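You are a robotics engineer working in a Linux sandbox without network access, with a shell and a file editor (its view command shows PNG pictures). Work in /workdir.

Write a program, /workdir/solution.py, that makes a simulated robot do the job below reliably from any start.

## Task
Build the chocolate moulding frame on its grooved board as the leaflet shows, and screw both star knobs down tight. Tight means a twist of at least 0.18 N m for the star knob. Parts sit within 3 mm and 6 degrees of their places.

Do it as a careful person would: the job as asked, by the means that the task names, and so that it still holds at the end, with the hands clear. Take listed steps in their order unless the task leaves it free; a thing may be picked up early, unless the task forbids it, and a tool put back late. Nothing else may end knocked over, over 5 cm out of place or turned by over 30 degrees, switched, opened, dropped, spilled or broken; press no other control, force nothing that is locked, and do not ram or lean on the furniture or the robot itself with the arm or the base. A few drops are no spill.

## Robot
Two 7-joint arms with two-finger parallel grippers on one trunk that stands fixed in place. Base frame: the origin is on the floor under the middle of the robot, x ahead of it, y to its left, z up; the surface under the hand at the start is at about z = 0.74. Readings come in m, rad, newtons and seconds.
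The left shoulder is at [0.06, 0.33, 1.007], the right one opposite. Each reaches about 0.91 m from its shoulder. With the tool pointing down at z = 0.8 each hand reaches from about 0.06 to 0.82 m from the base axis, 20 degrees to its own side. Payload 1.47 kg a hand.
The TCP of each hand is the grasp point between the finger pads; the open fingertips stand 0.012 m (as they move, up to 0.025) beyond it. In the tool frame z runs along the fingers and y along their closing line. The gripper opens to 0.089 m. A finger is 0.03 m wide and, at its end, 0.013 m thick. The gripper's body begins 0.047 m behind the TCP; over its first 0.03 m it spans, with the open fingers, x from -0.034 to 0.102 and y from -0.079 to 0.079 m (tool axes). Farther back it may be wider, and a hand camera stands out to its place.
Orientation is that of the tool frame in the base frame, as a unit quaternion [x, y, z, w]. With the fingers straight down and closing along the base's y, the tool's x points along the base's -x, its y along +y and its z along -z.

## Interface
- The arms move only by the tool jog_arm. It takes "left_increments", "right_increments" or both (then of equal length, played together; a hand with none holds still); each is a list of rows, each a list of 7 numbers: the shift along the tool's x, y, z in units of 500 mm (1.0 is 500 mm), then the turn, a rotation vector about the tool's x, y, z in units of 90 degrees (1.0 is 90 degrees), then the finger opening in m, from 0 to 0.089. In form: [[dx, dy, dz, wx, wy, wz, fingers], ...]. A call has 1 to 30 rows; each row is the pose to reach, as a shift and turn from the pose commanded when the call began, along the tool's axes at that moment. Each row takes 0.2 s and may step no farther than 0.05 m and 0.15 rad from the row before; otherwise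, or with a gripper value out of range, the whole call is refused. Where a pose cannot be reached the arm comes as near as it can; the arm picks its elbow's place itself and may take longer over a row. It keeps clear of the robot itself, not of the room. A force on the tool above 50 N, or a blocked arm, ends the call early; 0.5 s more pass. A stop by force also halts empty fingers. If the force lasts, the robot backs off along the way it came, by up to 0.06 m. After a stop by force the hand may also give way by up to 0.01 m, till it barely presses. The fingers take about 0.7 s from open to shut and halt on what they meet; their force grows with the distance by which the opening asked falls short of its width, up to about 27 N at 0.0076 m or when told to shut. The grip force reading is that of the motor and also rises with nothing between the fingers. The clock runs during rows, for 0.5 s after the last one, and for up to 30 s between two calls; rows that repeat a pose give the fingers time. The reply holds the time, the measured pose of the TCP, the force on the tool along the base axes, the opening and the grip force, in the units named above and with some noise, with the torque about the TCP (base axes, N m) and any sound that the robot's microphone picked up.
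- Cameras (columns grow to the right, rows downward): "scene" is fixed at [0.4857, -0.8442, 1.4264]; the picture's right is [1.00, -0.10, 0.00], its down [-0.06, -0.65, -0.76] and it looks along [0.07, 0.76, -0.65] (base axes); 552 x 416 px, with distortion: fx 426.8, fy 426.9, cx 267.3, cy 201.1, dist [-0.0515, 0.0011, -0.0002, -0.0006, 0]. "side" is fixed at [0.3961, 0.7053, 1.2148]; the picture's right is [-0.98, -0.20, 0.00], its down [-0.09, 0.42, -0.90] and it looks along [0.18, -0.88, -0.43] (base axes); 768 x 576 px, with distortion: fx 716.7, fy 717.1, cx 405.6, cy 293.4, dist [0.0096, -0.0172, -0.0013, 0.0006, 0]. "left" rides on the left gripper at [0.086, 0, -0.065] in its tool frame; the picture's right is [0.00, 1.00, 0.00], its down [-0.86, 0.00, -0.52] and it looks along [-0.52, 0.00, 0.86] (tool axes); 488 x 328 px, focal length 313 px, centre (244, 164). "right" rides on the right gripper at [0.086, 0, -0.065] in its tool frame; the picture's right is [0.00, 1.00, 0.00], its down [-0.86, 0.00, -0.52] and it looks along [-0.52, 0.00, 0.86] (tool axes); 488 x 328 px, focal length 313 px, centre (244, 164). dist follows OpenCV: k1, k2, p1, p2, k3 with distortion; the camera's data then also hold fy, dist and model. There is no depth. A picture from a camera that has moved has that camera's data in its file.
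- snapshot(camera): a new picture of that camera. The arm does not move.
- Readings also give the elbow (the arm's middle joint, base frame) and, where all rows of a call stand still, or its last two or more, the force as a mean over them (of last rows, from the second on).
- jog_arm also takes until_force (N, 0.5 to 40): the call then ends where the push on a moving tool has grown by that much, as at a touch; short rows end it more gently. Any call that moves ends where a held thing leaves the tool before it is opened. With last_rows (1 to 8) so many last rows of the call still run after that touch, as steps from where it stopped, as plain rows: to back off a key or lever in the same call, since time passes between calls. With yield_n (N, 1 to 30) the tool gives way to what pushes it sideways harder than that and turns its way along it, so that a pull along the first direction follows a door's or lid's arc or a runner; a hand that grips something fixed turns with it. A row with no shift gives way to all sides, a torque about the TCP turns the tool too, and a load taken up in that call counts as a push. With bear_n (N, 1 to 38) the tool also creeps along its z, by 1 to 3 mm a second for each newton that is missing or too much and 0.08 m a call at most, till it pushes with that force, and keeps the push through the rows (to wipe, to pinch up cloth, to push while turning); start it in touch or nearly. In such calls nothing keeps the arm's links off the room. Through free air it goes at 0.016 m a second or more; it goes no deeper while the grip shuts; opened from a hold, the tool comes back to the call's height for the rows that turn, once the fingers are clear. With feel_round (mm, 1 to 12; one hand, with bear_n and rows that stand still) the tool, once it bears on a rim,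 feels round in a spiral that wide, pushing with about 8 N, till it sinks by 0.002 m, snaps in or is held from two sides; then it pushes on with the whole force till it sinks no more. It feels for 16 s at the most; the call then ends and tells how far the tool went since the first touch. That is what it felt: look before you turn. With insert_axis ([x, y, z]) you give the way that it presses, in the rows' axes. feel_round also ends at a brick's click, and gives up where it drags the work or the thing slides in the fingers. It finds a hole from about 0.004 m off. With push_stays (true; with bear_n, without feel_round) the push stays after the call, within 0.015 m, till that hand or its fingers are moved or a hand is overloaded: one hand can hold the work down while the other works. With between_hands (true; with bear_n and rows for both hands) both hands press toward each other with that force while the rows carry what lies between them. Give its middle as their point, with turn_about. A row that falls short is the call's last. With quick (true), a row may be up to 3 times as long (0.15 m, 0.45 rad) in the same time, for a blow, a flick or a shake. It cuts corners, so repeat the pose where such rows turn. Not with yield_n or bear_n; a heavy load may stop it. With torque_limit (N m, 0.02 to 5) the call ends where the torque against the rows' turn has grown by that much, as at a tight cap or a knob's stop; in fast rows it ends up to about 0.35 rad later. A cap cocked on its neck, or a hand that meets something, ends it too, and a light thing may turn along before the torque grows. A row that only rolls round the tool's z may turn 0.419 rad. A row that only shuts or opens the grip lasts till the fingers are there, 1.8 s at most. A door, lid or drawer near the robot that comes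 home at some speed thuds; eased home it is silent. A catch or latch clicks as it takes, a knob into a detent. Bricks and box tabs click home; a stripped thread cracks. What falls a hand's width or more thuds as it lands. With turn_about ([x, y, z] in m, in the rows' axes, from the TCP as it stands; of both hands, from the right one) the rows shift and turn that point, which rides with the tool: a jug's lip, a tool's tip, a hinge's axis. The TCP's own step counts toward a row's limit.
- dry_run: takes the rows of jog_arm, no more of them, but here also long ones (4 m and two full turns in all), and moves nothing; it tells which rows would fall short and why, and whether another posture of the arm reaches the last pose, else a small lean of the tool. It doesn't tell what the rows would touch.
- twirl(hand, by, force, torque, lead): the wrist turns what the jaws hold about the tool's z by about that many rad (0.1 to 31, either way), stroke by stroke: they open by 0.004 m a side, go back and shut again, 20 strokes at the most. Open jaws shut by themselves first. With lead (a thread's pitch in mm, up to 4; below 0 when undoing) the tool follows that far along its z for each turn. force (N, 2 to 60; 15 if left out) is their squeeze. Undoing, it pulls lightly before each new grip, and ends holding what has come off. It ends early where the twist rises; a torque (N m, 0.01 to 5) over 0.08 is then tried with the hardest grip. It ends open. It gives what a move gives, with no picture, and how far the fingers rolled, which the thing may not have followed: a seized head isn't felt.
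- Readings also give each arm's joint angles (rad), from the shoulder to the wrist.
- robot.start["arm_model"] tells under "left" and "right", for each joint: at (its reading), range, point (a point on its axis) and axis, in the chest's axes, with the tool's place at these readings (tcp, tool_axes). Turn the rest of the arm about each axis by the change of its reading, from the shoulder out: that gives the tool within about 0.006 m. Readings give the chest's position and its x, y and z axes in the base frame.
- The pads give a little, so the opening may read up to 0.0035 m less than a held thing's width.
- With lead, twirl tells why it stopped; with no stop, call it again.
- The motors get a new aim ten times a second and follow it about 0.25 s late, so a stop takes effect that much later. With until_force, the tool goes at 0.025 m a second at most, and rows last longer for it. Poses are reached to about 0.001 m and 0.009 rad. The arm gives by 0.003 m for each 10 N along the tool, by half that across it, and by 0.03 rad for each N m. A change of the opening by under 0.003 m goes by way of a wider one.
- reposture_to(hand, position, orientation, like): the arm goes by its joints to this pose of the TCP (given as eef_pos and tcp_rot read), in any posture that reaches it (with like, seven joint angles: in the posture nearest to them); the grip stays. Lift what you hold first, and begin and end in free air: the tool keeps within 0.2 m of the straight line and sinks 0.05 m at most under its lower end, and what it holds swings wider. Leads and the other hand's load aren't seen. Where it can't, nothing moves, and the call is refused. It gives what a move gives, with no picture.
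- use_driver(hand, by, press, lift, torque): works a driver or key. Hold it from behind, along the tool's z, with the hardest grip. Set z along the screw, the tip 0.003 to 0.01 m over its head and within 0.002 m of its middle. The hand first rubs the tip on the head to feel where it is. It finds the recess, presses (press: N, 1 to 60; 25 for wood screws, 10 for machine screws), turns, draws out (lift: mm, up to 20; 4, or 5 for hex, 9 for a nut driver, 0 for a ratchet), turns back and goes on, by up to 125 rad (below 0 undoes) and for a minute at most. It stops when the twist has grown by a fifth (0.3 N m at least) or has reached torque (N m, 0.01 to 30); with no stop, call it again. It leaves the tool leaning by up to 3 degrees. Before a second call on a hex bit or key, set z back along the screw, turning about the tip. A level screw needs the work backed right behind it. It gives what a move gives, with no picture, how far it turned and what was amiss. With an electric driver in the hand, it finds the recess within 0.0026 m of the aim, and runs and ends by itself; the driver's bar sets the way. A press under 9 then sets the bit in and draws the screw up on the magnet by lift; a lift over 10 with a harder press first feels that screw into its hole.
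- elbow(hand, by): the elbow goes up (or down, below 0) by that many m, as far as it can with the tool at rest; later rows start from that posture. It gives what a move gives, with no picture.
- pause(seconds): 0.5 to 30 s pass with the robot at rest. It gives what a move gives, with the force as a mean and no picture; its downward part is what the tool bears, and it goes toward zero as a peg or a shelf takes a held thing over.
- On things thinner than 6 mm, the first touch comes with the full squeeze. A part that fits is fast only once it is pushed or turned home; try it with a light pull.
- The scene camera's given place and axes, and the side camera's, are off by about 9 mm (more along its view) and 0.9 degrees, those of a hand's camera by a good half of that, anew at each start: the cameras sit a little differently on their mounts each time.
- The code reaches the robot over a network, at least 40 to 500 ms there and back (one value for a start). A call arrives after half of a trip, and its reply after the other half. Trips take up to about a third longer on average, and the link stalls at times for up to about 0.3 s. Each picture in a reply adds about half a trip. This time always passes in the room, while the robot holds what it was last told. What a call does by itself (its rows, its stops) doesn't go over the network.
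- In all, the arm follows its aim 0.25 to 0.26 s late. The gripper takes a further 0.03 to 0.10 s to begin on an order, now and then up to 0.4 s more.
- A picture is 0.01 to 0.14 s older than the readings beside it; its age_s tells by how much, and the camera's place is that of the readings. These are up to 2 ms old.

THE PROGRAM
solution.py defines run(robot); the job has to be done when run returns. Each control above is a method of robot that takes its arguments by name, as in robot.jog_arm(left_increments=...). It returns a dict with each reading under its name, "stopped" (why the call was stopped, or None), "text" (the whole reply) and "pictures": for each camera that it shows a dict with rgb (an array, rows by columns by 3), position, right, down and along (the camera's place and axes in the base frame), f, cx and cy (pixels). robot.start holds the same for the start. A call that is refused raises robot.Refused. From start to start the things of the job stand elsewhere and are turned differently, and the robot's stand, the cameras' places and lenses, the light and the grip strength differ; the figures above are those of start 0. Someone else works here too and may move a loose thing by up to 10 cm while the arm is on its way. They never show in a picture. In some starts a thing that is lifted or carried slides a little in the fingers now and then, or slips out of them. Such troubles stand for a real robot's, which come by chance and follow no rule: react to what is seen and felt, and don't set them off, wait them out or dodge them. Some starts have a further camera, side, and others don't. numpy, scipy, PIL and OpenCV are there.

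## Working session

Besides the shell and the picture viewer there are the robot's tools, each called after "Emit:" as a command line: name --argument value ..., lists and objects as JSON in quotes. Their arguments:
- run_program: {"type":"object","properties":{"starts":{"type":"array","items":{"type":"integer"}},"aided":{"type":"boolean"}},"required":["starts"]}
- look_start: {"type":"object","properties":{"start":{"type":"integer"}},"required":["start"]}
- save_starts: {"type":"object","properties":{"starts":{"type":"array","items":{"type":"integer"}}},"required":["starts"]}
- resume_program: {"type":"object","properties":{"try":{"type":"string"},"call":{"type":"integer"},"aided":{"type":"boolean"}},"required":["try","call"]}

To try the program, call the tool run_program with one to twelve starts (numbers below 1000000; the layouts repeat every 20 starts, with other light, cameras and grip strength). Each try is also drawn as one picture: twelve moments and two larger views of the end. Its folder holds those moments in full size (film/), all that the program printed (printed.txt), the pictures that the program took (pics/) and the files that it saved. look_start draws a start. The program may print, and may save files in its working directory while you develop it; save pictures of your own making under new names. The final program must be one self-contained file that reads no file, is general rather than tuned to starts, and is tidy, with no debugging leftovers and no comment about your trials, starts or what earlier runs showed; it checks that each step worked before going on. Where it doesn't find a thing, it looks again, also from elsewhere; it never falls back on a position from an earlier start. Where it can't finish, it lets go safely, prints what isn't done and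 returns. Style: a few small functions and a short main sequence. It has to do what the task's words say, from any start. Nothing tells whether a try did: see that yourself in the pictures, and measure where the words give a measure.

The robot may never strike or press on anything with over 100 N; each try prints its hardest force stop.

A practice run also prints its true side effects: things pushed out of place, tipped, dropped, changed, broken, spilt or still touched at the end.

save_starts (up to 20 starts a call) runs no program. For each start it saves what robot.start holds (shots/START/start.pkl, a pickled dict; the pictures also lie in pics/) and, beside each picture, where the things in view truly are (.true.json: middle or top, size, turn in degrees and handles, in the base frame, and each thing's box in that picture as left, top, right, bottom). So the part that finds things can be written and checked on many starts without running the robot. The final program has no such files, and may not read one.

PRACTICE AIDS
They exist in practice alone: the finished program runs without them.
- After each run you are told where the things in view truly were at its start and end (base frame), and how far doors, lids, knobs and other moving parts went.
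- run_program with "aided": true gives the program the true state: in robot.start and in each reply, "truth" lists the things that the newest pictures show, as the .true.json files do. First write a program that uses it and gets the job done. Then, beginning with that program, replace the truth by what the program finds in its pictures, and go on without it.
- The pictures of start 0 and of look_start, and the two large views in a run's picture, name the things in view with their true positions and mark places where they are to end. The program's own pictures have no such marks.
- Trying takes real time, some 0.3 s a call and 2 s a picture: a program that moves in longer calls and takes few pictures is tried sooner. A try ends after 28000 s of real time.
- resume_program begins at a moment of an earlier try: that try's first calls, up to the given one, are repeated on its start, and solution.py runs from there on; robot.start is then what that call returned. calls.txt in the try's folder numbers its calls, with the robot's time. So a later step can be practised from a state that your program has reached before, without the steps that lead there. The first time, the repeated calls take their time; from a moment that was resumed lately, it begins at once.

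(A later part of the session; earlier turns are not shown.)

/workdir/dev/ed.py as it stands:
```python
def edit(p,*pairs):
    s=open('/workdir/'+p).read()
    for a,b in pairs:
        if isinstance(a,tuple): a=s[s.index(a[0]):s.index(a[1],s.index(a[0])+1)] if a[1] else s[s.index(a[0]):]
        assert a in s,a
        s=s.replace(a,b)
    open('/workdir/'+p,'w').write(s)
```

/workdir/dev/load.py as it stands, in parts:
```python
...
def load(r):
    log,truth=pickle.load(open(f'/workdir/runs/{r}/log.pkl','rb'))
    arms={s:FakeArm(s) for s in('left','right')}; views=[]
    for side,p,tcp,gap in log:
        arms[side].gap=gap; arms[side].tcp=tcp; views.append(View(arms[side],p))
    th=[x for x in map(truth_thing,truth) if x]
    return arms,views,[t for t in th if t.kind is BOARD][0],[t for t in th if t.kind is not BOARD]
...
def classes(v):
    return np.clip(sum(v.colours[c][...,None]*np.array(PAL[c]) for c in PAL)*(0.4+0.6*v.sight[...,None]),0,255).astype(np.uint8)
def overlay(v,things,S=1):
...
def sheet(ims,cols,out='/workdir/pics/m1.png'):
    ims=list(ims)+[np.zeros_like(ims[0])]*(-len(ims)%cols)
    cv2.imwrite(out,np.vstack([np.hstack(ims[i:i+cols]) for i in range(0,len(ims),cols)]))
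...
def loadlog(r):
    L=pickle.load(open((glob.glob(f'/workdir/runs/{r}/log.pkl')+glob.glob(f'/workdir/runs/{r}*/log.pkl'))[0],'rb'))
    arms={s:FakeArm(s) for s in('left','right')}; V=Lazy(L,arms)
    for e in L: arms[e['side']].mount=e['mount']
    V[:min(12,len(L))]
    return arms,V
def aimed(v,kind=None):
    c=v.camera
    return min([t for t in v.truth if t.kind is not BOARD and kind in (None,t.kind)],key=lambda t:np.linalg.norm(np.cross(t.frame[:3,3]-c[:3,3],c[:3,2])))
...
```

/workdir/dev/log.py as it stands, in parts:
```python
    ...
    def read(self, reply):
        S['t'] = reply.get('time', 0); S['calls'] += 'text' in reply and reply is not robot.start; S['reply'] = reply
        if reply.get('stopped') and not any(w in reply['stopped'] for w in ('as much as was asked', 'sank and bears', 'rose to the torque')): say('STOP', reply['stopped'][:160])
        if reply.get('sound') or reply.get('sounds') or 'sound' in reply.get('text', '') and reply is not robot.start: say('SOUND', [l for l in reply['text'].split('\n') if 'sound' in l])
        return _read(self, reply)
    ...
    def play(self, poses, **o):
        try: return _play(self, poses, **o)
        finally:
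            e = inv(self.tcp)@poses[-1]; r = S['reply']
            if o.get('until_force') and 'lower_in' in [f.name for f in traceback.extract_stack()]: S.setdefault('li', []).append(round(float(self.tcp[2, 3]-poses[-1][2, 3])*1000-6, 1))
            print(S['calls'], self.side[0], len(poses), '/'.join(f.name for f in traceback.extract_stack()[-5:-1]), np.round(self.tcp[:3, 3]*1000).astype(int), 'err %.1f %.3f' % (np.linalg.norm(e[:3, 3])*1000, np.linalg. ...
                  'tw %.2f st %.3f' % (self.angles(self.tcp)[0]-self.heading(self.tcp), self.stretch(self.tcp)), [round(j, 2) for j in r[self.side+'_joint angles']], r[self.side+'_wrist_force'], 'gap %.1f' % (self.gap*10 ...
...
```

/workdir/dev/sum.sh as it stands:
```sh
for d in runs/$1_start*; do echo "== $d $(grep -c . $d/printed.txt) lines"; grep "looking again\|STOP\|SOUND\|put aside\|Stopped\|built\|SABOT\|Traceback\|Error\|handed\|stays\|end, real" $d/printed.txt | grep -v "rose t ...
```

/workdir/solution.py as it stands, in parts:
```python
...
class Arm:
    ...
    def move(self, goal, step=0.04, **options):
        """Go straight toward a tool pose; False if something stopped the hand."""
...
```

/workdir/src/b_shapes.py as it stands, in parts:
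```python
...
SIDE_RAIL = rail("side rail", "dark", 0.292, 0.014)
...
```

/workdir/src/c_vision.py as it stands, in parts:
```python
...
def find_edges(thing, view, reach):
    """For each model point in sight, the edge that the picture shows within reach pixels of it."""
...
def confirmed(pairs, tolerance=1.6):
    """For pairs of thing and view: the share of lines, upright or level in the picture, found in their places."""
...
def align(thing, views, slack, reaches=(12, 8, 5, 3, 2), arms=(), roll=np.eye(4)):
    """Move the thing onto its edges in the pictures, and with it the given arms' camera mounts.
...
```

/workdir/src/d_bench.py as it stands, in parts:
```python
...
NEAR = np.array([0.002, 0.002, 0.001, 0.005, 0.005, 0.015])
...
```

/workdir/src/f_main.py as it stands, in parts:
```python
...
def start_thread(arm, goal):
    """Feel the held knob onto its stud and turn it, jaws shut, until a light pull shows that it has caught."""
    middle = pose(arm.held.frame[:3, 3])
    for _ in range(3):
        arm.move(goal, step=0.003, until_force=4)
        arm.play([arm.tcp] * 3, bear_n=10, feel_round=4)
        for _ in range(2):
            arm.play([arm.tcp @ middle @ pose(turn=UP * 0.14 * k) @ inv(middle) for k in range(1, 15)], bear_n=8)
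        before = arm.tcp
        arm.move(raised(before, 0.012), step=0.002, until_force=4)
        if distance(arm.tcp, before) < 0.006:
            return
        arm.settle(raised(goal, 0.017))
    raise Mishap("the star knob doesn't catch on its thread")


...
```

```bash
cd /workdir; export OMP_NUM_THREADS=1 OPENBLAS_NUM_THREADS=1; rm -rf dev/src_024; cp -r src dev/src_024
python3 - <<'E'
exec(open('dev/ed.py').read())
edit('src/f_main.py',
('''    """Feel the held knob onto its stud and turn it, jaws shut, until a light pull shows that it has caught."""
''','''    """Turn the held knob on its stud until a light pull shows that it has caught; if it hasn't, feel for the stud."""
'''),
('''    for _ in range(3):
        arm.move(goal, step=0.003, until_force=4)
        arm.play([arm.tcp] * 3, bear_n=10, feel_round=4)
''','''    for attempt in range(4):
        arm.move(goal, step=0.003, until_force=4)
        arm.play([arm.tcp] * 3, bear_n=10, **{"feel_round": 4} if attempt else {})
'''))
E
awk 'length>120' src/*.py | wc -l; cat src/*.py dev/log.py > solution.py
```

```text
0
```

Emit:
run_program --starts '[64,65,66,67,69,70]' --aided true

```text
start 64: the program ran to its end; ended at 1129 s after 468 calls; force stops 0; side effects: none; picture: runs/026_start64/film.png
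truly, at the start (base frame, m): grooved board middle [0.334, -0.043, 0.778], turned -89.0 degrees; end slat middle [0.385, 0.304, 0.762], turned -5.0 degrees; cross slat middle [0.375, 0.184, 0.762], turned -5.0 degrees; cross slat middle [0.389, 0.343, 0.762], turned -5.0 degrees; cross slat middle [0.382, 0.264, 0.762], turned -5.0 degrees; end slat middle [0.559, 0.222, 0.755], turned 98.0 degrees; side rail middle [0.482, -0.035, 0.76], turned -90.0 degrees; dividing rail middle [0.599, -0.009, 0.753], turned -91.0 degrees; side rail middle [0.566, -0.035, 0.76], turned -90.0 degrees; clamp bar middle [0.321, -0.242, 0.75], turned -89.0 degrees; clamp bar middle [0.326, -0.339, 0.75], turned -81.0 degrees; star knob middle [0.473, -0.266, 0.752], turned -61.0 degrees; star knob middle [0.65, -0.295, 0.752], turned 78.0 degrees; splash hood middle [0.447, -0.475, 0.768], turned -90.0 degrees; cross slat holder middle [0.382, 0.264, 0.748], turned -95.0 degrees; long rail holder middle [0.524, -0.035, 0.748], turned 0.0 degrees
truly, at the end (base frame, m): grooved board middle [0.334, -0.044, 0.778], turned -89.0 degrees; end slat middle [0.332, 0.065, 0.779], turned 1.0 degrees; cross slat middle [0.334, -0.097, 0.779], turned 1.0 degrees; cross slat middle [0.333, 0.011, 0.779], turned 1.0 degrees; cross slat middle [0.334, -0.043, 0.779], turned 1.0 degrees; end slat middle [0.335, -0.151, 0.779], turned 1.0 degrees; side rail middle [0.266, -0.044, 0.781], turned -89.0 degrees; dividing rail middle [0.334, -0.043, 0.781], turned -89.0 degrees; side rail middle [0.402, -0.042, 0.781], turned -89.0 degrees; clamp bar middle [0.332, 0.088, 0.796], turned -89.0 degrees; clamp bar middle [0.335, -0.175, 0.796], turned -90.0 degrees; star knob middle [0.332, 0.087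, 0.818], turned -44.0 degrees; star knob middle [0.336, -0.175, 0.818], turned 12.0 degrees; splash hood middle [0.447, -0.475, 0.768], turned -90.0 degrees; auger middle [0.527, -0.626, 0.776], turned 180.0 degrees; auger rest middle [0.527, -0.645, 0.758], turned -90.0 degrees
 [-0. -0. 25.] pitch 0.00 lean 0.00 open 44 crowd 0.0
[936s c438 p100]   hover 0.95 err[ 0.3  0.2 -0.6] yaw-59.5 tilt0.0/0.0
[942s c442 p100]   shut gap 30.7 off [-0.8  0.  -1.1]
[948s c446 p101]   in hand 0.92 0.92 moved [0. 0. 0.] pitch 0.0 err[0.2 0.5 0.3] yaw-59.5 tilt0.5/0.0
[951s c448 p102]   in hand 0.9 0.9 moved [0. 0. 0.] pitch 0.0 err[ 0.3 -0.2 -0.4] yaw-59.4 tilt0.3/0.0
[966s c457 p102]   inserted True part at [ 0.2 -0.2  5.8] None
[966s c457 p102]   twirl 25 None ['fingers rolled: 17.453'] z 847.2
[1030s c458 p102]   twirl 25 None ['fingers rolled: 15.708'] z 843.3
[1091s c459 p102]   twirl 25 the twist at the wrist rose to the torque asked for ['fingers rolled: 1.501'] z 843.4
[1126s c467 p104]   board 0.69 err[ 0.3 -0.3  0.2] yaw-0.4 tilt0.1/0.0
[1126s c467 p104]   sits True 0.76 [ 0.6  0.1 -1. ] err[-0.3  0.5 -0.7] yaw-0.4 tilt0.0/0.0 | seat err[-0.1  0.3  0.3] yaw78.6 tilt0.1/0.0
The frame is built and both star knobs are tight.
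[1129s c468 p104] end, real 1449 cpu 19

start 65: the program ran to its end; ended at 1022 s after 422 calls; force stops 0; side effects: none; picture: runs/026_start65/film.png
truly, at the start (base frame, m): grooved board middle [0.585, -0.091, 0.778], turned -94.0 degrees; end slat middle [0.58, 0.247, 0.762], turned 0.0 degrees; cross slat middle [0.581, 0.127, 0.762], turned 0.0 degrees; cross slat middle [0.58, 0.287, 0.762], turned 0.0 degrees; cross slat middle [0.58, 0.207, 0.762], turned 0.0 degrees; end slat middle [0.76, 0.185, 0.755], turned -99.0 degrees; side rail middle [0.74, -0.093, 0.76], turned -87.0 degrees; dividing rail middle [0.782, -0.091, 0.76], turned -87.0 degrees; side rail middle [0.854, 0.059, 0.753], turned -80.0 degrees; clamp bar middle [0.582, -0.291, 0.75], turned -90.0 degrees; clamp bar middle [0.56, -0.396, 0.75], turned -55.0 degrees; star knob middle [0.748, -0.387, 0.752], turned -82.0 degrees; star knob middle [0.782, -0.285, 0.752], turned 98.0 degrees; cross slat holder middle [0.58, 0.207, 0.748], turned -90.0 degrees
truly, at the end (base frame, m): grooved board middle [0.585, -0.091, 0.778], turned -94.0 degrees; end slat middle [0.592, 0.016, 0.779], turned -4.0 degrees; cross slat middle [0.581, -0.145, 0.779], turned -4.0 degrees; cross slat middle [0.589, -0.037, 0.779], turned -4.0 degrees; cross slat middle [0.585, -0.091, 0.779], turned -4.0 degrees; end slat middle [0.578, -0.199, 0.779], turned -4.0 degrees; side rail middle [0.517, -0.086, 0.781], turned -94.0 degrees; dividing rail middle [0.585, -0.091, 0.781], turned -94.0 degrees; side rail middle [0.653, -0.096, 0.781], turned -94.0 degrees; clamp bar middle [0.594, 0.04, 0.796], turned -94.0 degrees; clamp bar middle [0.577, -0.221, 0.796], turned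 -94.0 degrees; star knob middle [0.577, -0.222, 0.818], turned -120.0 degrees; star knob middle [0.594, 0.039, 0.818], turned 80.0 degrees; grinding disc middle [0.547, -0.525, 0.754], turned -90.0 degrees; splash hood middle [0.697, -0.525, 0.768], turned -90.0 degrees; bridge bar middle [0.577, -0.62, 0.749], turned -90.0 degrees
[-0. -0. 25.] pitch 0.00 lean 0.00 open 44 crowd 0.0
[836s c396 p100]   hover 0.97 err[-0.2  1.  -0. ] yaw-60.4 tilt0.0/0.0
[842s c399 p100]   shut gap 31.1 off [ 0.6 -0.2 -0. ]
[847s c403 p101]   in hand 0.87 0.87 moved [0. 0. 0.] pitch 0.0 err[ 0.4  0.5 -0.4] yaw-59.2 tilt0.2/1.0
[850s c405 p102]   in hand 0.85 0.85 moved [0. 0. 0.] pitch 0.0 err[ 0.8  0.7 -0. ] yaw-59.9 tilt0.3/1.0
[864s c412 p102]   inserted True part at [-0.7 -0.7  6.3] None
[864s c412 p102]   twirl 25 None ['fingers rolled: 17.453'] z 847.4
[926s c413 p102]   twirl 25 None ['fingers rolled: 15.708'] z 845.6
[986s c414 p102]   twirl 25 the twist at the wrist rose to the torque asked for ['fingers rolled: 1.92'] z 845.1
[1019s c421 p104]   board 0.7 err[ 0.2  0.6 -0.1] yaw0.4 tilt0.1/0.0
[1019s c421 p104]   sits True 0.81 [ 0.3 -0.2 -0.9] err[-0.6  0.3 -1. ] yaw-60.0 tilt0.0/0.0 | seat err[-0.   0.9 -0.1] yaw26.4 tilt0.1/0.0
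The frame is built and both star knobs are tight.
[1022s c422 p104] end, real 1306 cpu 19

start 66: the program ran to its end; ended at 1238 s after 567 calls; force stops 0; side effects: none; picture: runs/026_start66/film.png
truly, at the start (base frame, m): grooved board middle [0.48, -0.1, 0.778], turned -87.0 degrees; end slat middle [0.679, 0.149, 0.755], turned 45.0 degrees; cross slat middle [0.481, 0.142, 0.762], turned 7.0 degrees; cross slat middle [0.461, 0.301, 0.762], turned 7.0 degrees; cross slat middle [0.471, 0.221, 0.762], turned 7.0 degrees; end slat middle [0.476, 0.182, 0.762], turned 7.0 degrees; side rail middle [0.625, -0.133, 0.76], turned -87.0 degrees; dividing rail middle [0.667, -0.131, 0.76], turned -87.0 degrees; side rail middle [0.709, -0.128, 0.76], turned -87.0 degrees; clamp bar middle [0.471, -0.325, 0.75], turned -92.0 degrees; clamp bar middle [0.483, -0.425, 0.75], turned 105.0 degrees; star knob middle [0.697, -0.336, 0.752], turned 134.0 degrees; star knob middle [0.625, -0.347, 0.752], turned -135.0 degrees; cross slat holder middle [0.471, 0.221, 0.748], turned -83.0 degrees; long rail holder middle [0.667, -0.131, 0.748], turned 3.0 degrees; grinding disc middle [0.447, -0.525, 0.754], turned -90.0 degrees
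truly, at the end (base frame, m): grooved board middle [0.479, -0.1, 0.778], turned -87.0 degrees; end slat middle [0.474, 0.008, 0.779], turned 3.0 degrees; cross slat middle [0.482, -0.153, 0.779], turned 3.0 degrees; cross slat middle [0.477, -0.046, 0.779], turned 3.0 degrees; cross slat middle [0.48, -0.099, 0.779], turned 3.0 degrees; end slat middle [0.485, -0.207, 0.779], turned 3.0 degrees; side rail middle [0.412, -0.103, 0.781], turned -87.0 degrees; dividing rail middle [0.48, -0.099, 0.781], turned -87.0 degrees; side rail middle [0.547, -0.096, 0.781], turned -87.0 degrees; clamp bar middle [0.473, 0.031, 0.796], turned -86.0 degrees; clamp bar middle [0.485, -0.23, 0.796], turned 93.0 degrees; star knob middle [0.485, -0.231, 0.818], turned 120.0 degrees; star knob middle [0.473, 0.031, 0.818], turned -131.0 degrees; splash hood middle [0.597, -0.525, 0.768], turned -90.0 degrees; grinding disc middle [0.447, -0.525, 0.754], turned -90.0 degrees; bridge bar middle [0.477, -0.62, 0.749], turned -90.0 degrees
 -0. 25.] pitch 0.00 lean 0.00 open 44 crowd 0.0
[1048s c538 p148]   hover 0.97 err[-0.  -0.8 -0.2] yaw60.7 tilt0.0/0.0
[1054s c542 p148]   shut gap 30.7 off [-1.1 -0.5  0.4]
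[1061s c547 p149]   in hand 0.88 0.88 moved [0. 0. 0.] pitch 0.0 err[ 1.  -0.5  0.2] yaw60.1 tilt0.3/1.0
[1064s c549 p150]   in hand 0.88 0.88 moved [0. 0. 0.] pitch 0.0 err[ 0.6 -0.4 -0.5] yaw60.2 tilt0.2/0.0
[1078s c557 p150]   inserted True part at [0.5 1.2 5.9] None
[1078s c557 p150]   twirl 25 None ['fingers rolled: 16.93'] z 846.4
[1141s c558 p150]   twirl 25 None ['fingers rolled: 15.708'] z 844.7
[1203s c559 p150]   twirl 25 the twist at the wrist rose to the torque asked for ['fingers rolled: 1.501'] z 845.0
[1235s c566 p152]   board 0.7 err[ 0.1  0.3 -0.3] yaw-0.3 tilt0.1/0.0
[1235s c566 p152]   sits True 0.82 [ 0.4 -0.1 -1.2] err[ 0.3  0.2 -1.2] yaw-60.3 tilt0.0/0.0 | seat err[-0.1  0.1 -0.1] yaw-27.3 tilt0.1/0.0
The frame is built and both star knobs are tight.
[1238s c567 p152] end, real 1536 cpu 36

start 67: the program ran to its end; ended at 1128 s after 444 calls; force stops 0; side effects: none; picture: runs/026_start67/film.png
truly, at the start (base frame, m): grooved board middle [0.466, 0.035, 0.778], turned -91.0 degrees; end slat middle [0.452, 0.35, 0.762], turned 2.0 degrees; cross slat middle [0.456, 0.23, 0.762], turned 2.0 degrees; cross slat middle [0.451, 0.39, 0.762], turned 2.0 degrees; cross slat middle [0.697, 0.318, 0.755], turned -44.0 degrees; end slat middle [0.454, 0.27, 0.762], turned 2.0 degrees; side rail middle [0.639, 0.013, 0.76], turned -85.0 degrees; dividing rail middle [0.681, 0.016, 0.76], turned -85.0 degrees; side rail middle [0.723, 0.019, 0.76], turned -85.0 degrees; clamp bar middle [0.573, -0.169, 0.75], turned -91.0 degrees; clamp bar middle [0.436, -0.319, 0.75], turned 110.0 degrees; star knob middle [0.556, -0.263, 0.752], turned -89.0 degrees; star knob middle [0.775, -0.266, 0.752], turned -49.0 degrees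; cross slat holder middle [0.453, 0.31, 0.748], turned -88.0 degrees; grinding disc middle [0.447, -0.425, 0.754], turned -90.0 degrees; long rail holder middle [0.681, 0.016, 0.748], turned 5.0 degrees
truly, at the end (base frame, m): grooved board middle [0.466, 0.035, 0.778], turned -91.0 degrees; end slat middle [0.469, 0.143, 0.779], turned -1.0 degrees; cross slat middle [0.466, -0.019, 0.779], turned -1.0 degrees; cross slat middle [0.467, 0.035, 0.779], turned -1.0 degrees; cross slat middle [0.468, 0.089, 0.779], turned -1.0 degrees; end slat middle [0.465, -0.073, 0.779], turned -1.0 degrees; side rail middle [0.399, 0.037, 0.781], turned -91.0 degrees; dividing rail middle [0.466, 0.036, 0.781], turned -91.0 degrees; side rail middle [0.535, 0.033, 0.781], turned -91.0 degrees; clamp bar middle [0.469, 0.167, 0.796], turned -91.0 degrees; clamp bar middle [0.465, -0.096, 0.796], turned 89.0 degrees; star knob middle [0.469, 0.166, 0.818], turned -158.0 degrees; star knob middle [0.464, -0.096, 0.818], turned -112.0 degrees; splash hood middle [0.597, -0.425, 0.768], turned -90.0 degrees; grinding disc middle [0.447, -0.425, 0.754], turned -90.0 degrees; bridge bar middle [0.477, -0.52, 0.749], turned -90.0 degrees
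hold [-0. -0. 25.] pitch 0.00 lean 0.06 open 45 crowd 0.0
[934s c417 p100]   hover 0.92 err[-0.1 -0.  -0.7] yaw60.6 tilt0.0/0.0
[943s c422 p100]   shut gap 30.9 off [-1.7  0.4 -0.5]
[950s c426 p101]   in hand 0.9 0.9 moved [0. 0. 0.] pitch 0.0 err[ 0.8 -0.2 -0.7] yaw60.4 tilt0.3/4.0
[953s c428 p102]   in hand 0.88 0.88 moved [0. 0. 0.] pitch 0.0 err[ 1.2 -0.9 -1.1] yaw60.4 tilt0.6/4.0
[967s c434 p102]   inserted True part at [1.1 1.4 6. ] None
[967s c434 p102]   twirl 25 None ['fingers rolled: 16.581'] z 846.1
[1027s c435 p102]   twirl 25 None ['fingers rolled: 15.708'] z 844.2
[1089s c436 p102]   twirl 25 the twist at the wrist rose to the torque asked for ['fingers rolled: 2.339'] z 844.0
[1124s c443 p104]   board 0.7 err[ 0.1  0.1 -0.4] yaw0.1 tilt0.2/0.0
[1124s c443 p104]   sits True 0.81 [ 0.3 -0.1 -0.8] err[-0.   0.1 -0.8] yaw-59.4 tilt0.0/0.0 | seat err[-0.3  0.2 -0. ] yaw21.1 tilt0.2/0.0
The frame is built and both star knobs are tight.
[1128s c444 p104] end, real 1442 cpu 19

start 69: the program ran to its end; ended at 1634 s after 735 calls; force stops 0; side effects: none; picture: runs/026_start69/film.png
truly, at the start (base frame, m): grooved board middle [0.521, -0.027, 0.778], turned -87.0 degrees; end slat middle [0.518, 0.315, 0.762], turned 2.0 degrees; cross slat middle [0.691, 0.237, 0.755], turned -91.0 degrees; cross slat middle [0.517, 0.355, 0.762], turned 2.0 degrees; cross slat middle [0.519, 0.275, 0.762], turned 2.0 degrees; end slat middle [0.52, 0.235, 0.762], turned 2.0 degrees; side rail middle [0.669, -0.072, 0.76], turned -90.0 degrees; dividing rail middle [0.711, -0.073, 0.76], turned -90.0 degrees; side rail middle [0.806, -0.003, 0.753], turned 84.0 degrees; clamp bar middle [0.507, -0.248, 0.75], turned -87.0 degrees; clamp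 bar middle [0.544, -0.302, 0.75], turned -87.0 degrees; star knob middle [0.626, -0.409, 0.752], turned 76.0 degrees; star knob middle [0.72, -0.387, 0.752], turned 78.0 degrees; cross slat holder middle [0.519, 0.275, 0.748], turned -88.0 degrees; grinding disc middle [0.497, -0.475, 0.754], turned -90.0 degrees
truly, at the end (base frame, m): grooved board middle [0.521, -0.027, 0.778], turned -87.0 degrees; end slat middle [0.514, 0.082, 0.779], turned 3.0 degrees; cross slat middle [0.521, -0.026, 0.779], turned -177.0 degrees; cross slat middle [0.518, 0.028, 0.779], turned 3.0 degrees; cross slat middle [0.524, -0.08, 0.779], turned -177.0 degrees; end slat middle [0.528, -0.134, 0.779], turned 3.0 degrees; side rail middle [0.453, -0.03, 0.781], turned -87.0 degrees; dividing rail middle [0.521, -0.026, 0.781], turned -87.0 degrees; side rail middle [0.589, -0.022, 0.781], turned 94.0 degrees; clamp bar middle [0.514, 0.105, 0.796], turned -87.0 degrees; clamp bar middle [0.53, -0.158, 0.796], turned -87.0 degrees; star knob middle [0.513, 0.104, 0.818], turned 50.0 degrees; star knob middle [0.529, -0.157, 0.818], turned 58.0 degrees; grinding disc middle [0.497, -0.475, 0.754], turned -90.0 degrees; splash hood middle [0.647, -0.475, 0.768], turned -90.0 degrees; bridge bar middle [0.527, -0.57, 0.749], turned -90.0 degrees
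 25.] pitch 0.00 lean 0.00 open 44 crowd 0.0
[1449s c707 p201]   hover 0.96 err[-0.1  0.4 -0.2] yaw-60.0 tilt0.0/0.0
[1455s c711 p201]   shut gap 30.8 off [-0.3  1.2 -0. ]
[1461s c715 p202]   in hand 0.92 0.92 moved [0. 0. 0.] pitch 0.0 err[-0.5  0.2  0.1] yaw-59.5 tilt0.4/1.0
[1464s c717 p203]   in hand 0.93 0.93 moved [0. 0. 0.] pitch 0.0 err[-0.2 -0.2  0.4] yaw-59.5 tilt0.3/0.0
[1478s c724 p203]   inserted True part at [-0.1 -0.5  6.7] None
[1478s c724 p203]   twirl 25 None ['fingers rolled: 16.755'] z 845.9
[1539s c725 p203]   twirl 25 None ['fingers rolled: 15.882'] z 843.6
[1600s c726 p203]   twirl 25 the twist at the wrist rose to the torque asked for ['fingers rolled: 1.501'] z 844.1
[1632s c733 p205]   board 0.7 err[ 0.3  0.2 -0.6] yaw0.3 tilt0.2/0.0
[1632s c733 p205]   sits True 0.86 [ 0.3 -0.3 -0.3] err[-0.8  0.  -0.9] yaw-0.0 tilt0.0/0.0 | seat err[-0.9  0.8 -0.6] yaw35.3 tilt0.2/0.0
The frame is built and both star knobs are tight.
[1634s c734 p205] end, real 2014 cpu 75

start 70: the program ran to its end; ended at 1310 s after 569 calls; force stops 0; side effects: none; picture: runs/026_start70/film.png
truly, at the start (base frame, m): grooved board middle [0.518, 0.009, 0.778], turned -93.0 degrees; end slat middle [0.552, 0.428, 0.755], turned -5.0 degrees; cross slat middle [0.526, 0.218, 0.762], turned -1.0 degrees; cross slat middle [0.742, 0.267, 0.755], turned 126.0 degrees; cross slat middle [0.527, 0.298, 0.762], turned -1.0 degrees; end slat middle [0.527, 0.258, 0.762], turned -1.0 degrees; side rail middle [0.703, 0.022, 0.76], turned -90.0 degrees; dividing rail middle [0.745, 0.022, 0.76], turned -90.0 degrees; side rail middle [0.787, 0.022, 0.76], turned -90.0 degrees; clamp bar middle [0.567, -0.279, 0.75], turned -58.0 degrees; clamp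 bar middle [0.783, -0.283, 0.75], turned 170.0 degrees; star knob middle [0.673, -0.171, 0.752], turned 61.0 degrees; star knob middle [0.712, -0.32, 0.752], turned 49.0 degrees; grinding disc middle [0.497, -0.425, 0.754], turned -90.0 degrees; splash hood middle [0.647, -0.425, 0.768], turned -90.0 degrees; cross slat holder middle [0.527, 0.298, 0.748], turned -91.0 degrees
truly, at the end (base frame, m): grooved board middle [0.517, 0.008, 0.778], turned -93.0 degrees; end slat middle [0.523, 0.116, 0.779], turned -3.0 degrees; cross slat middle [0.514, -0.046, 0.779], turned -3.0 degrees; cross slat middle [0.52, 0.062, 0.779], turned 177.0 degrees; cross slat middle [0.517, 0.008, 0.779], turned -3.0 degrees; end slat middle [0.511, -0.1, 0.779], turned -3.0 degrees; side rail middle [0.449, 0.012, 0.781], turned -93.0 degrees; dividing rail middle [0.516, 0.009, 0.781], turned -93.0 degrees; side rail middle [0.584, 0.004, 0.781], turned -93.0 degrees; clamp bar middle [0.525, 0.139, 0.796], turned -93.0 degrees; clamp bar middle [0.509, -0.123, 0.796], turned -93.0 degrees; star knob middle [0.524, 0.139, 0.818], turned 14.0 degrees; star knob middle [0.51, -0.123, 0.818], turned 7.0 degrees; grinding disc middle [0.497, -0.425, 0.754], turned -90.0 degrees; splash hood middle [0.647, -0.425, 0.768], turned -90.0 degrees; bridge bar middle [0.527, -0.52, 0.749], turned -90.0 degrees
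. 25.] pitch 0.00 lean 0.00 open 44 crowd 0.0
[1114s c540 p150]   hover 0.97 err[-0.1  0.4 -0.2] yaw-59.5 tilt0.0/0.0
[1121s c544 p150]   shut gap 30.8 off [-0.2  1.5  0.8]
[1127s c548 p151]   in hand 0.89 0.89 moved [0. 0. 0.] pitch 0.0 err[-0.1  0.7  0.1] yaw-59.9 tilt0.3/1.0
[1131s c550 p152]   in hand 0.84 0.87 moved [0. 0. 0.] pitch 0.0 err[ 0.4 -0.1 -0.3] yaw-60.1 tilt0.2/1.0
[1147s c559 p152]   inserted True part at [-0.4 -0.4  6.5] None
[1147s c559 p152]   twirl 25 None ['fingers rolled: 17.279'] z 845.8
[1210s c560 p152]   twirl 25 None ['fingers rolled: 15.708'] z 843.4
[1273s c561 p152]   twirl 25 the twist at the wrist rose to the torque asked for ['fingers rolled: 1.92'] z 844.1
[1306s c568 p154]   board 0.7 err[-0.3 -0.3 -0.3] yaw-0.3 tilt0.0/0.0
[1306s c568 p154]   sits True 0.74 [ 0.3 -0.1 -0.3] err[-0.3 -0.3 -0.7] yaw0.6 tilt0.0/0.0 | seat err[-0.6  0.3 -0.4] yaw79.7 tilt0.0/0.0
The frame is built and both star knobs are tight.
[1309s c569 p154] end, real 1626 cpu 37
```

```bash
cd /workdir; cp dev/solution_024.py solution.py; bash dev/sum.sh 026 140; for d in runs/026_*; do echo $d; grep "start_thread" $d/moves.txt | sed -E 's/tw .* st [0-9.]+ \[[^]]*\]//; s/ [a-z_\/]*start_thread[a-z\/]*//; s/stopped in row.*/STOP/' | cut -c1-130; grep twirl $d/printed.txt | sed -E 's/.*twirl 25//; s/the twist at the wrist rose to the//' | tr '\n' ';'; echo; done
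```

```text
== runs/026_start64 128 lines
The frame is built and both star knobs are tight.
[1129s c468 p104] end, real 1449 cpu 19
== runs/026_start65 124 lines
The frame is built and both star knobs are tight.
[1022s c422 p104] end, real 1306 cpu 19
== runs/026_start66 159 lines
the end slat is not home in its place; looking again
the clamp bar has been moved; looking again
The frame is built and both star knobs are tight.
[1238s c567 p152] end, real 1536 cpu 36
== runs/026_start67 120 lines
The frame is built and both star knobs are tight.
[1128s c444 p104] end, real 1442 cpu 19
== runs/026_start69 200 lines
[151s c86 p30] STOP stopped in row 9 (left hand): the held thing left the tool; the commanded pose is now the measured one
the cross slat slipped out of the fingers; looking again
the left hand met something on its way; looking again
the cross slat was hemmed in; looking again
[501s c260 p82]   handed over to right [0.728, 0.616, -0.253, 1.36, 0.155, 1.178, 0.461]
the cross slat is not home in its place; looking again
[632s c327 p103]   put aside [ 660.6 -332.1  754.2]
the side rail slipped out of the fingers; looking again
[857s c456 p134] STOP stopped in row 2 (right hand): the held thing left the tool; the commanded pose is now the measured one
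the right hand met something on its way; looking again
The frame is built and both star knobs are tight.
[1634s c734 p205] end, real 2014 cpu 75
== runs/026_start70 158 lines
the side rail has been moved; looking again
the side rail has been moved; looking again
The frame is built and both star knobs are tight.
[1309s c569 p154] end, real 1626 cpu 37
runs/026_start64
410 r 7 [333  88 849] err 6.7 0.003  [-0.8, -0.4, 0.7] gap 30.9 {'until_force': 4} STOP
411 r 3 [333  88 849] err 0.1 0.002  [-3.9, -4.8, 11.9] gap 30.9 {'bear_n': 10} 
412 r 14 [333  88 849] err 0.7 0.005  [-2.6, -3.0, 5.5] gap 30.9 {'bear_n': 8} 
413 r 14 [332  88 848] err 0.8 0.003  [-3.8, -4.9, 9.2] gap 30.9 {'bear_n': 8} 
414 r 8 [332  88 848] err 12.0 0.011  [-3.2, -0.7, 0.8] gap 30.9 {'until_force': 4} STOP
453 r 7 [ 337 -174  851] err 6.8 0.005  [-0.5, 0.0, 1.7] gap 30.7 {'until_force': 4} STOP
454 r 3 [ 337 -174  851] err 0.1 0.002  [-4.0, -2.7, 11.1] gap 30.7 {'bear_n': 10} 
455 r 14 [ 335 -174  850] err 0.4 0.004  [-4.0, -1.5, 8.3] gap 30.7 {'bear_n': 8} 
456 r 14 [ 336 -173  850] err 0.7 0.005  [-2.4, -0.7, 8.1] gap 30.7 {'bear_n': 8} 
457 r 8 [ 336 -173  850] err 12.0 0.003  [0.7, -0.1, -0.1] gap 30.7 {'until_force': 4} STOP
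 None ['fingers rolled: 17.279'] z 844.9; None ['fingers rolled: 15.708'] z 842.6;  torque asked for ['fingers rolled: 1.518'] z 842.6; None ['fingers rolled: 17.453'] z 847.2; None ['fingers rolled: 15.708'] z 843.3;  torque asked for ['fingers rolled: 1.501'] z 843.4;
runs/026_start65
364 r 8 [593  40 851] err 7.6 0.001  [-0.1, -0.4, 1.3] gap 30.8 {'until_force': 4} STOP
365 r 3 [593  40 851] err 0.1 0.000  [-5.7, -4.6, 9.7] gap 30.8 {'bear_n': 10} 
366 r 14 [595  40 851] err 1.4 0.004  [-2.5, -4.6, 8.4] gap 30.8 {'bear_n': 8} 
367 r 14 [594  38 850] err 1.2 0.001  [-1.8, -4.9, 7.5] gap 30.8 {'bear_n': 8} 
368 r 8 [594  38 850] err 12.0 0.000  [-0.2, -2.2, 1.6] gap 30.8 {'until_force': 4} STOP
408 r 7 [ 576 -221  850] err 7.1 0.004  [-1.3, -0.5, 0.1] gap 31.1 {'until_force': 4} STOP
409 r 3 [ 576 -221  850] err 0.0 0.000  [-5.9, -1.0, 11.2] gap 31.1 {'bear_n': 10} 
410 r 14 [ 578 -221  850] err 1.2 0.003  [-1.0, -0.5, 8.6] gap 31.1 {'bear_n': 8} 
411 r 14 [ 577 -223  850] err 1.1 0.006  [-4.0, -2.8, 7.4] gap 31.1 {'bear_n': 8} 
412 r 8 [ 577 -223  850] err 11.9 0.002  [1.3, -1.4, 0.1] gap 31.1 {'until_force': 4} STOP
 None ['fingers rolled: 16.581'] z 847.2; None ['fingers rolled: 15.882'] z 845.2;  torque asked for ['fingers rolled: 1.92'] z 845.1; None ['fingers rolled: 17.453'] z 847.4; None ['fingers rolled: 15.708'] z 845.6;  torque asked for ['fingers rolled: 1.92'] z 845.1;
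runs/026_start66
507 r 7 [474  31 852] err 9.0 0.003  [0.0, -0.6, -0.2] gap 31.0 {'until_force': 4} STOP
508 r 3 [474  31 850] err 1.9 0.003  [-4.4, -5.1, 12.1] gap 31.0 {'bear_n': 10} 
509 r 14 [472  30 850] err 1.3 0.003  [-4.9, -4.8, 7.5] gap 31.0 {'bear_n': 8} 
510 r 14 [472  32 849] err 1.3 0.004  [-5.5, -3.2, 9.6] gap 31.0 {'bear_n': 8} 
511 r 8 [472  32 849] err 12.0 0.003  [-1.8, 0.5, -1.5] gap 31.0 {'until_force': 4} STOP
553 r 7 [ 488 -231  850] err 6.7 0.001  [-0.8, -0.4, 0.5] gap 30.7 {'until_force': 4} STOP
554 r 3 [ 488 -231  850] err 0.1 0.002  [-5.3, -3.5, 11.5] gap 30.7 {'bear_n': 10} 
555 r 14 [ 486 -231  849] err 0.7 0.005  [-4.3, -2.9, 6.8] gap 30.7 {'bear_n': 8} 
556 r 14 [ 486 -229  849] err 0.7 0.004  [-2.5, -0.5, 6.4] gap 30.7 {'bear_n': 8} 
557 r 8 [ 485 -229  849] err 12.1 0.002  [-1.6, 0.2, 0.4] gap 30.7 {'until_force': 4} STOP
 None ['fingers rolled: 16.581'] z 846.7; None ['fingers rolled: 15.708'] z 843.6;  torque asked for ['fingers rolled: 1.937'] z 843.6; None ['fingers rolled: 16.93'] z 846.4; None ['fingers rolled: 15.708'] z 844.7;  torque asked for ['fingers rolled: 1.501'] z 845.0;
runs/026_start67
391 r 8 [468 166 850] err 7.4 0.002  [0.2, 0.3, 0.9] gap 31.1 {'until_force': 4} STOP
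392 r 3 [468 166 850] err 0.0 0.000  [-3.0, -5.3, 10.7] gap 31.1 {'bear_n': 10} 
393 r 14 [470 166 849] err 0.6 0.007  [-2.5, -2.7, 7.6] gap 31.1 {'bear_n': 8} 
394 r 14 [469 165 849] err 0.3 0.006  [-0.4, -3.7, 7.2] gap 31.1 {'bear_n': 8} 
395 r 8 [469 165 849] err 12.0 0.000  [1.1, 0.6, 0.6] gap 31.1 {'until_force': 4} STOP
430 r 8 [467 -98 852] err 8.5 0.005  [-0.2, -0.7, 0.3] gap 30.9 {'until_force': 4} STOP
431 r 3 [467 -97 850] err 1.9 0.002  [-4.6, -3.5, 13.2] gap 30.9 {'bear_n': 10} 
432 r 14 [462 -98 850] err 2.2 0.010  [-6.6, -3.1, 8.1] gap 30.9 {'bear_n': 8} 
433 r 14 [463 -93 850] err 2.1 0.007  [-5.6, -0.5, 7.3] gap 30.9 {'bear_n': 8} 
434 r 8 [463 -93 850] err 12.0 0.002  [-1.5, 2.9, 0.0] gap 30.9 {'until_force': 4} STOP
 None ['fingers rolled: 16.406'] z 846.9; None ['fingers rolled: 15.708'] z 844.5;  torque asked for ['fingers rolled: 2.339'] z 844.6; None ['fingers rolled: 16.581'] z 846.1; None ['fingers rolled: 15.708'] z 844.2;  torque asked for ['fingers rolled: 2.339'] z 844.0;
runs/026_start69
677 r 7 [513 104 851] err 9.5 0.008  [0.5, 1.5, -3.1] gap 30.7 {'until_force': 4} STOP
678 r 3 [514 104 851] err 0.6 0.004  [-3.7, -4.3, 10.1] gap 30.7 {'bear_n': 10} 
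679 r 14 [513 104 851] err 0.6 0.008  [-3.5, -3.0, 7.3] gap 30.7 {'bear_n': 8} 
680 r 14 [514 104 851] err 0.5 0.001  [-2.8, -2.4, 5.9] gap 30.7 {'bear_n': 8} 
681 r 8 [514 104 851] err 12.0 0.000  [0.8, -0.9, -1.1] gap 30.7 {'until_force': 4} STOP
720 r 7 [ 530 -158  850] err 7.4 0.002  [-0.2, -0.3, 0.4] gap 30.8 {'until_force': 4} STOP
721 r 3 [ 530 -157  850] err 0.1 0.000  [-4.5, -2.1, 11.5] gap 30.8 {'bear_n': 10} 
722 r 14 [ 529 -158  850] err 0.4 0.006  [-2.5, -0.6, 6.2] gap 30.8 {'bear_n': 8} 
723 r 14 [ 529 -157  849] err 0.3 0.004  [-3.0, -2.1, 7.7] gap 30.8 {'bear_n': 8} 
724 r 8 [ 529 -157  849] err 12.0 0.002  [1.5, 0.7, 0.0] gap 30.8 {'until_force': 4} STOP
 None ['fingers rolled: 16.581'] z 847.0; None ['fingers rolled: 15.708'] z 845.5;  torque asked for ['fingers rolled: 1.937'] z 844.6; None ['fingers rolled: 16.755'] z 845.9; None ['fingers rolled: 15.882'] z 843.6;  torque asked for ['fingers rolled: 1.501'] z 844.1;
runs/026_start70
511 r 7 [524 140 851] err 7.2 0.009  [-0.9, -0.6, 0.5] gap 30.9 {'until_force': 4} STOP
512 r 3 [524 140 851] err 0.1 0.000  [-4.7, -5.8, 10.0] gap 30.9 {'bear_n': 10} 
513 r 14 [524 140 850] err 1.5 0.003  [-3.7, -4.3, 8.0] gap 30.9 {'bear_n': 8} 
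514 r 14 [524 140 850] err 1.8 0.011  [-4.9, -7.0, 8.9] gap 30.9 {'bear_n': 8} 
515 r 8 [524 140 850] err 12.0 0.003  [-2.4, -4.1, 1.4] gap 30.9 {'until_force': 4} STOP
555 r 7 [ 510 -122  849] err 7.7 0.005  [-0.1, -1.3, 0.3] gap 30.8 {'until_force': 4} STOP
556 r 3 [ 510 -122  849] err 0.1 0.004  [-5.5, -3.2, 11.3] gap 30.8 {'bear_n': 10} 
557 r 14 [ 510 -122  848] err 0.9 0.009  [-2.1, -3.3, 8.3] gap 30.8 {'bear_n': 8} 
558 r 14 [ 510 -122  848] err 0.5 0.002  [-3.0, -4.5, 8.3] gap 30.8 {'bear_n': 8} 
559 r 8 [ 510 -122  848] err 12.0 0.002  [0.0, 0.8, 1.2] gap 30.8 {'until_force': 4} STOP
 None ['fingers rolled: 16.581'] z 847.5; None ['fingers rolled: 15.533'] z 844.7;  torque asked for ['fingers rolled: 2.339'] z 844.3; None ['fingers rolled: 17.279'] z 845.8; None ['fingers rolled: 15.708'] z 843.4;  torque asked for ['fingers rolled: 1.92'] z 844.1;
```

```bash
cd /workdir; for r in 026_start66 026_start69; do echo $r; grep -B9 -A6 "not home" runs/$r/printed.txt | cut -c1-210; done; grep -B3 "has been moved" runs/026_start70/printed.txt runs/026_start66/printed.txt | cut -c28-200
```

```text
026_start66
[291s c172 p50] inspect end slat 0.97 err[-0.3  0.3 -0.3] yaw0.5 tilt0.1/0.0
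[291s c172 p50]   grip left hold [-30.   0.  22.] pitch 0.00 lean 0.00 open 27 crowd 0.0
[298s c175 p51]   hover 0.97 err[-0.4  0.  -0.8] yaw0.5 tilt0.1/0.0
[306s c181 p51]   shut gap 14.1 off [ 0.9 -0.3  0.3]
[312s c185 p52]   in hand 0.97 0.97 moved [0. 0. 0.] pitch 0.0 err[-0.1  0.4 -0.7] yaw0.3 tilt0.1/0.0
[315s c187 p53]   in hand 0.95 0.95 moved [0. 0. 0.] pitch 0.0 err[-0.1  0.4 -1.5] yaw-0.1 tilt0.2/0.0
[320s c191 p53]   inserted True part at [-0.8 -0.3  0.4] [0.1]
[332s c198 p55]   board 0.7 err[-0.2 -0.1  0.1] yaw-0.1 tilt0.3/0.0
[332s c198 p55]   sits False 0.97 [-0.4 -0.1  1.3] err[ 0.   0.2 -1.1] yaw0.4 tilt1.5/1.0 | seat err[ 0.4  0.3 -2.3] yaw-0.1 tilt0.3/1.0
the end slat is not home in its place; looking again
[374s c226 p67]   unfold right [0.23, 0.02, -0.49, 1.86, 0.01, 1.25, -1.0]
[379s c230 p69]   board 0.7 err[-0.5  0.4  0.6] yaw-0.1 tilt0.0/0.0
[379s c230 p69]   sits True 0.96 [ 0.4  0.3 -0.8] err[ 0.4  0.6 -0.1] yaw0.1 tilt0.2/0.0 | seat err[-0.   0.3  0.7] yaw-0.1 tilt0.0/0.0
[384s c234 p71]   board 0.7 err[-0.4  0.3  0.6] yaw-0.1 tilt0.0/0.0
[384s c234 p71]   sits True 0.95 [ 0.3  0.1 -0.5] err[ 0.8 -0.6  0.1] yaw-0.2 tilt2.3/0.0 | seat err[ 0.5 -0.7  0.5] yaw-0.1 tilt0.0/0.0
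[388s c238 p73]   board 0.66 err[-0.4  0.3  0.4] yaw-0.1 tilt0.1/0.0
026_start69
[479s c250 p82]   in hand2 0.26 0.87 moved [0.6 0.  5.6] pitch 5.8 err[-0.4  0.2  0.1] yaw0.1 tilt45.2/45.0
[486s c254 p82]   shut gap 7.9 off [ 0.9 -0.   0.3]
[499s c259 p82]   unfold left [-0.54, 0.02, 0.29, 1.87, -0.0, 1.25, -0.99]
[501s c260 p82]   handed over to right [0.728, 0.616, -0.253, 1.36, 0.155, 1.178, 0.461]
[502s c262 p83]   in hand 0.75 0.97 moved [-0.8  0.   2.6] pitch 0.0 err[-1.   0.1 -0.4] yaw0.3 tilt0.3/1.0
[506s c264 p84]   in hand 0.95 0.95 moved [0. 0. 0.] pitch 0.0 err[-1.8 -0.4 -0.6] yaw0.3 tilt0.3/2.0
[509s c266 p84]   inserted True part at [-0.5 -0.4  1.8] [1.6]
[520s c273 p86]   board 0.7 err[ 0.  -0.7 -0.2] yaw0.5 tilt0.1/0.0
[520s c273 p86]   sits False 0.95 [-2.  -0.1  1.9] err[ 0.1  0.6 -0.4] yaw0.5 tilt1.1/1.0 | seat err[ 2.1  0.7 -2.3] yaw0.5 tilt0.1/1.0
the cross slat is not home in its place; looking again
[564s c302 p98]   unfold right [0.26, 0.03, -0.51, 1.86, 0.01, 1.25, -1.0]
[570s c306 p100]   board 0.67 err[-0.  -0.5 -0.3] yaw0.5 tilt0.0/0.0
[570s c306 p100]   sits True 0.96 [-0.  -0.1 -0.7] err[-0.1  0.7 -1.1] yaw-0.5 tilt0.1/0.0 | seat err[-0.   0.8 -0.4] yaw-0.5 tilt0.0/0.0
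[570s c306 p100] survey board 0.67 err[-0.  -0.5 -0.3] yaw0.5 tilt0.0/0.0 [array([ 2. ,  0.1, -1.4, -2.6, -4.7,  3.6]), array([-1.1,  4.8, 12.4, -8.4, -4.7,  0.9])]
      side rail 0.88 [806  -3 754]; side rail 0.81 [669 -72 761]; dividing rail 0.88 [709 -72 760]; cross slat 0.99 [526 -80 783]; cross slat 0.95 [691 237 756]; clamp bar 0.94 [ 544 -302  750]; clamp bar 0.92 
[589s c311 p102] inspect cross slat 0.95 err[-0.9 -0.3 -0.1] yaw0.5 tilt1.6/1.0
t-[375s c216 p57] inspect side rail 0.88 err[-0.2 -0.2 -0.7] yaw0.1 tilt0.1/0.0
t-[375s c216 p57]   grip left hold [-80.  -0.  24.] pitch 0.00 lean 0.00 open 27 crowd 0.0
t-[382s c219 p58]   hover 0.44 err[-0.9 -0.  -0.7] yaw0.1 tilt0.2/0.0
t:the side rail has been moved; looking again

t-[493s c280 p82] inspect side rail 0.88 err[-0.7 -0.1 -0.4] yaw0.1 tilt0.2/0.0
t-[493s c280 p82]   grip left hold [-80.  -0.  24.] pitch 0.00 lean 0.00 open 27 crowd 0.0
t-[500s c283 p83]   hover 0.26 err[-1.   0.  -0.4] yaw0.2 tilt0.2/0.0
t:the side rail has been moved; looking again

t-[601s c369 p105] inspect clamp bar 0.96 err[ 0.9 -0.1 -0.2] yaw0.2 tilt1.0/0.0
t-[601s c369 p105]   grip right hold [ 0.  0. 25.] pitch 0.00 lean 0.00 open 37 crowd 0.0
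t-[608s c372 p106]   hover 0.02 err[62.6 41.8 -0.2] yaw-1.8 tilt1.0/0.0
t:the clamp bar has been moved; looking again
```

```bash
cd /workdir; export OMP_NUM_THREADS=1 OPENBLAS_NUM_THREADS=1; grep -h hover runs/026_*/printed.txt runs/025_*/printed.txt runs/023_*/printed.txt | awk '{print $5}' | sort -n | head -24 | tr '\n' ' '; echo; grep -A1 "grip.*hold" runs/026_start70/printed.txt | sed -n 13,32p | cut -c1-120; cat > /tmp/t.py <<'E'
exec(open('dev/load.py').read())
arms,V=loadlog('026_start70'); ims=[]
for n in (58,83):
    e=V.L[n-1]; a=arms[e['side']]; a.mount=e['mount']; v=V[n-1]; t=aimed(v,SIDE_RAIL)
    align(t,[v],NEAR,(6,4,2)); print(confirmed([(t,v)]), a.tints[-1], np.median(a.tints,0))
    ims+=[overlay(v,[t],2),cv2.resize(classes(v),None,fx=2,fy=2)]
    ed=find_edges(t,v,2); up=abs(ed[2][:,0])>0.7; print(up.sum(),(ed[3]&up).sum(),(~up).sum(),(ed[3]&~up).sum())
sheet(ims,2)
E
python3 /tmp/t.py
```

```text
0.02 0.03 0.15 0.26 0.44 0.47 0.5 0.54 0.57 0.58 0.64 0.66 0.67 0.67 0.68 0.68 0.69 0.69 0.69 0.69 0.7 0.7 0.7 0.7 
[325s c187 p50]   grip left hold [-30.   0.  22.] pitch 0.00 lean 0.00 open 27 crowd 0.0
[332s c190 p51]   hover 0.83 err[0.4 0.4 0. ] yaw-0.1 tilt0.3/0.0
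--
[375s c216 p57]   grip left hold [-80.  -0.  24.] pitch 0.00 lean 0.00 open 27 crowd 0.0
[382s c219 p58]   hover 0.44 err[-0.9 -0.  -0.7] yaw0.1 tilt0.2/0.0
--
[493s c280 p82]   grip left hold [-80.  -0.  24.] pitch 0.00 lean 0.00 open 27 crowd 0.0
[500s c283 p83]   hover 0.26 err[-1.   0.  -0.4] yaw0.2 tilt0.2/0.0
--
[611s c342 p107]   grip left hold [-78.9  -0.   38.2] pitch 0.15 lean 0.00 open 27 crowd 0.0
[618s c345 p108]   hover 0.7 err[-0.4 -0.1 -0.4] yaw0.1 tilt0.2/0.0
--
[657s c369 p114]   grip left hold [-78.9  -0.   38.2] pitch 0.15 lean 0.00 open 21 crowd 0.0
[664s c372 p115]   hover 0.96 err[-0.2  0.2 -0.3] yaw0.1 tilt0.2/0.0
--
[709s c400 p121]   grip left hold [-78.9  -0.   38.2] pitch 0.15 lean 0.12 open 23 crowd 0.6
[716s c403 p122]   hover 0.7 err[-0.3  0.2 -0.6] yaw-0.0 tilt0.7/0.0
--
[765s c431 p128]   grip right hold [ 0. -0. 25.] pitch 0.00 lean 0.00 open 37 crowd 0.0
[772s c434 p129]   hover 0.98 err[ 0.2 -0.3 -0.9] yaw-0.5 tilt0.4/0.0
0.5685352436149611 [0.17 0.06] [0.14 0.06]
97 97 13 4
0.6976572680885752 [0.17 0.06] [0.14 0.06]
111 111 0 0
```

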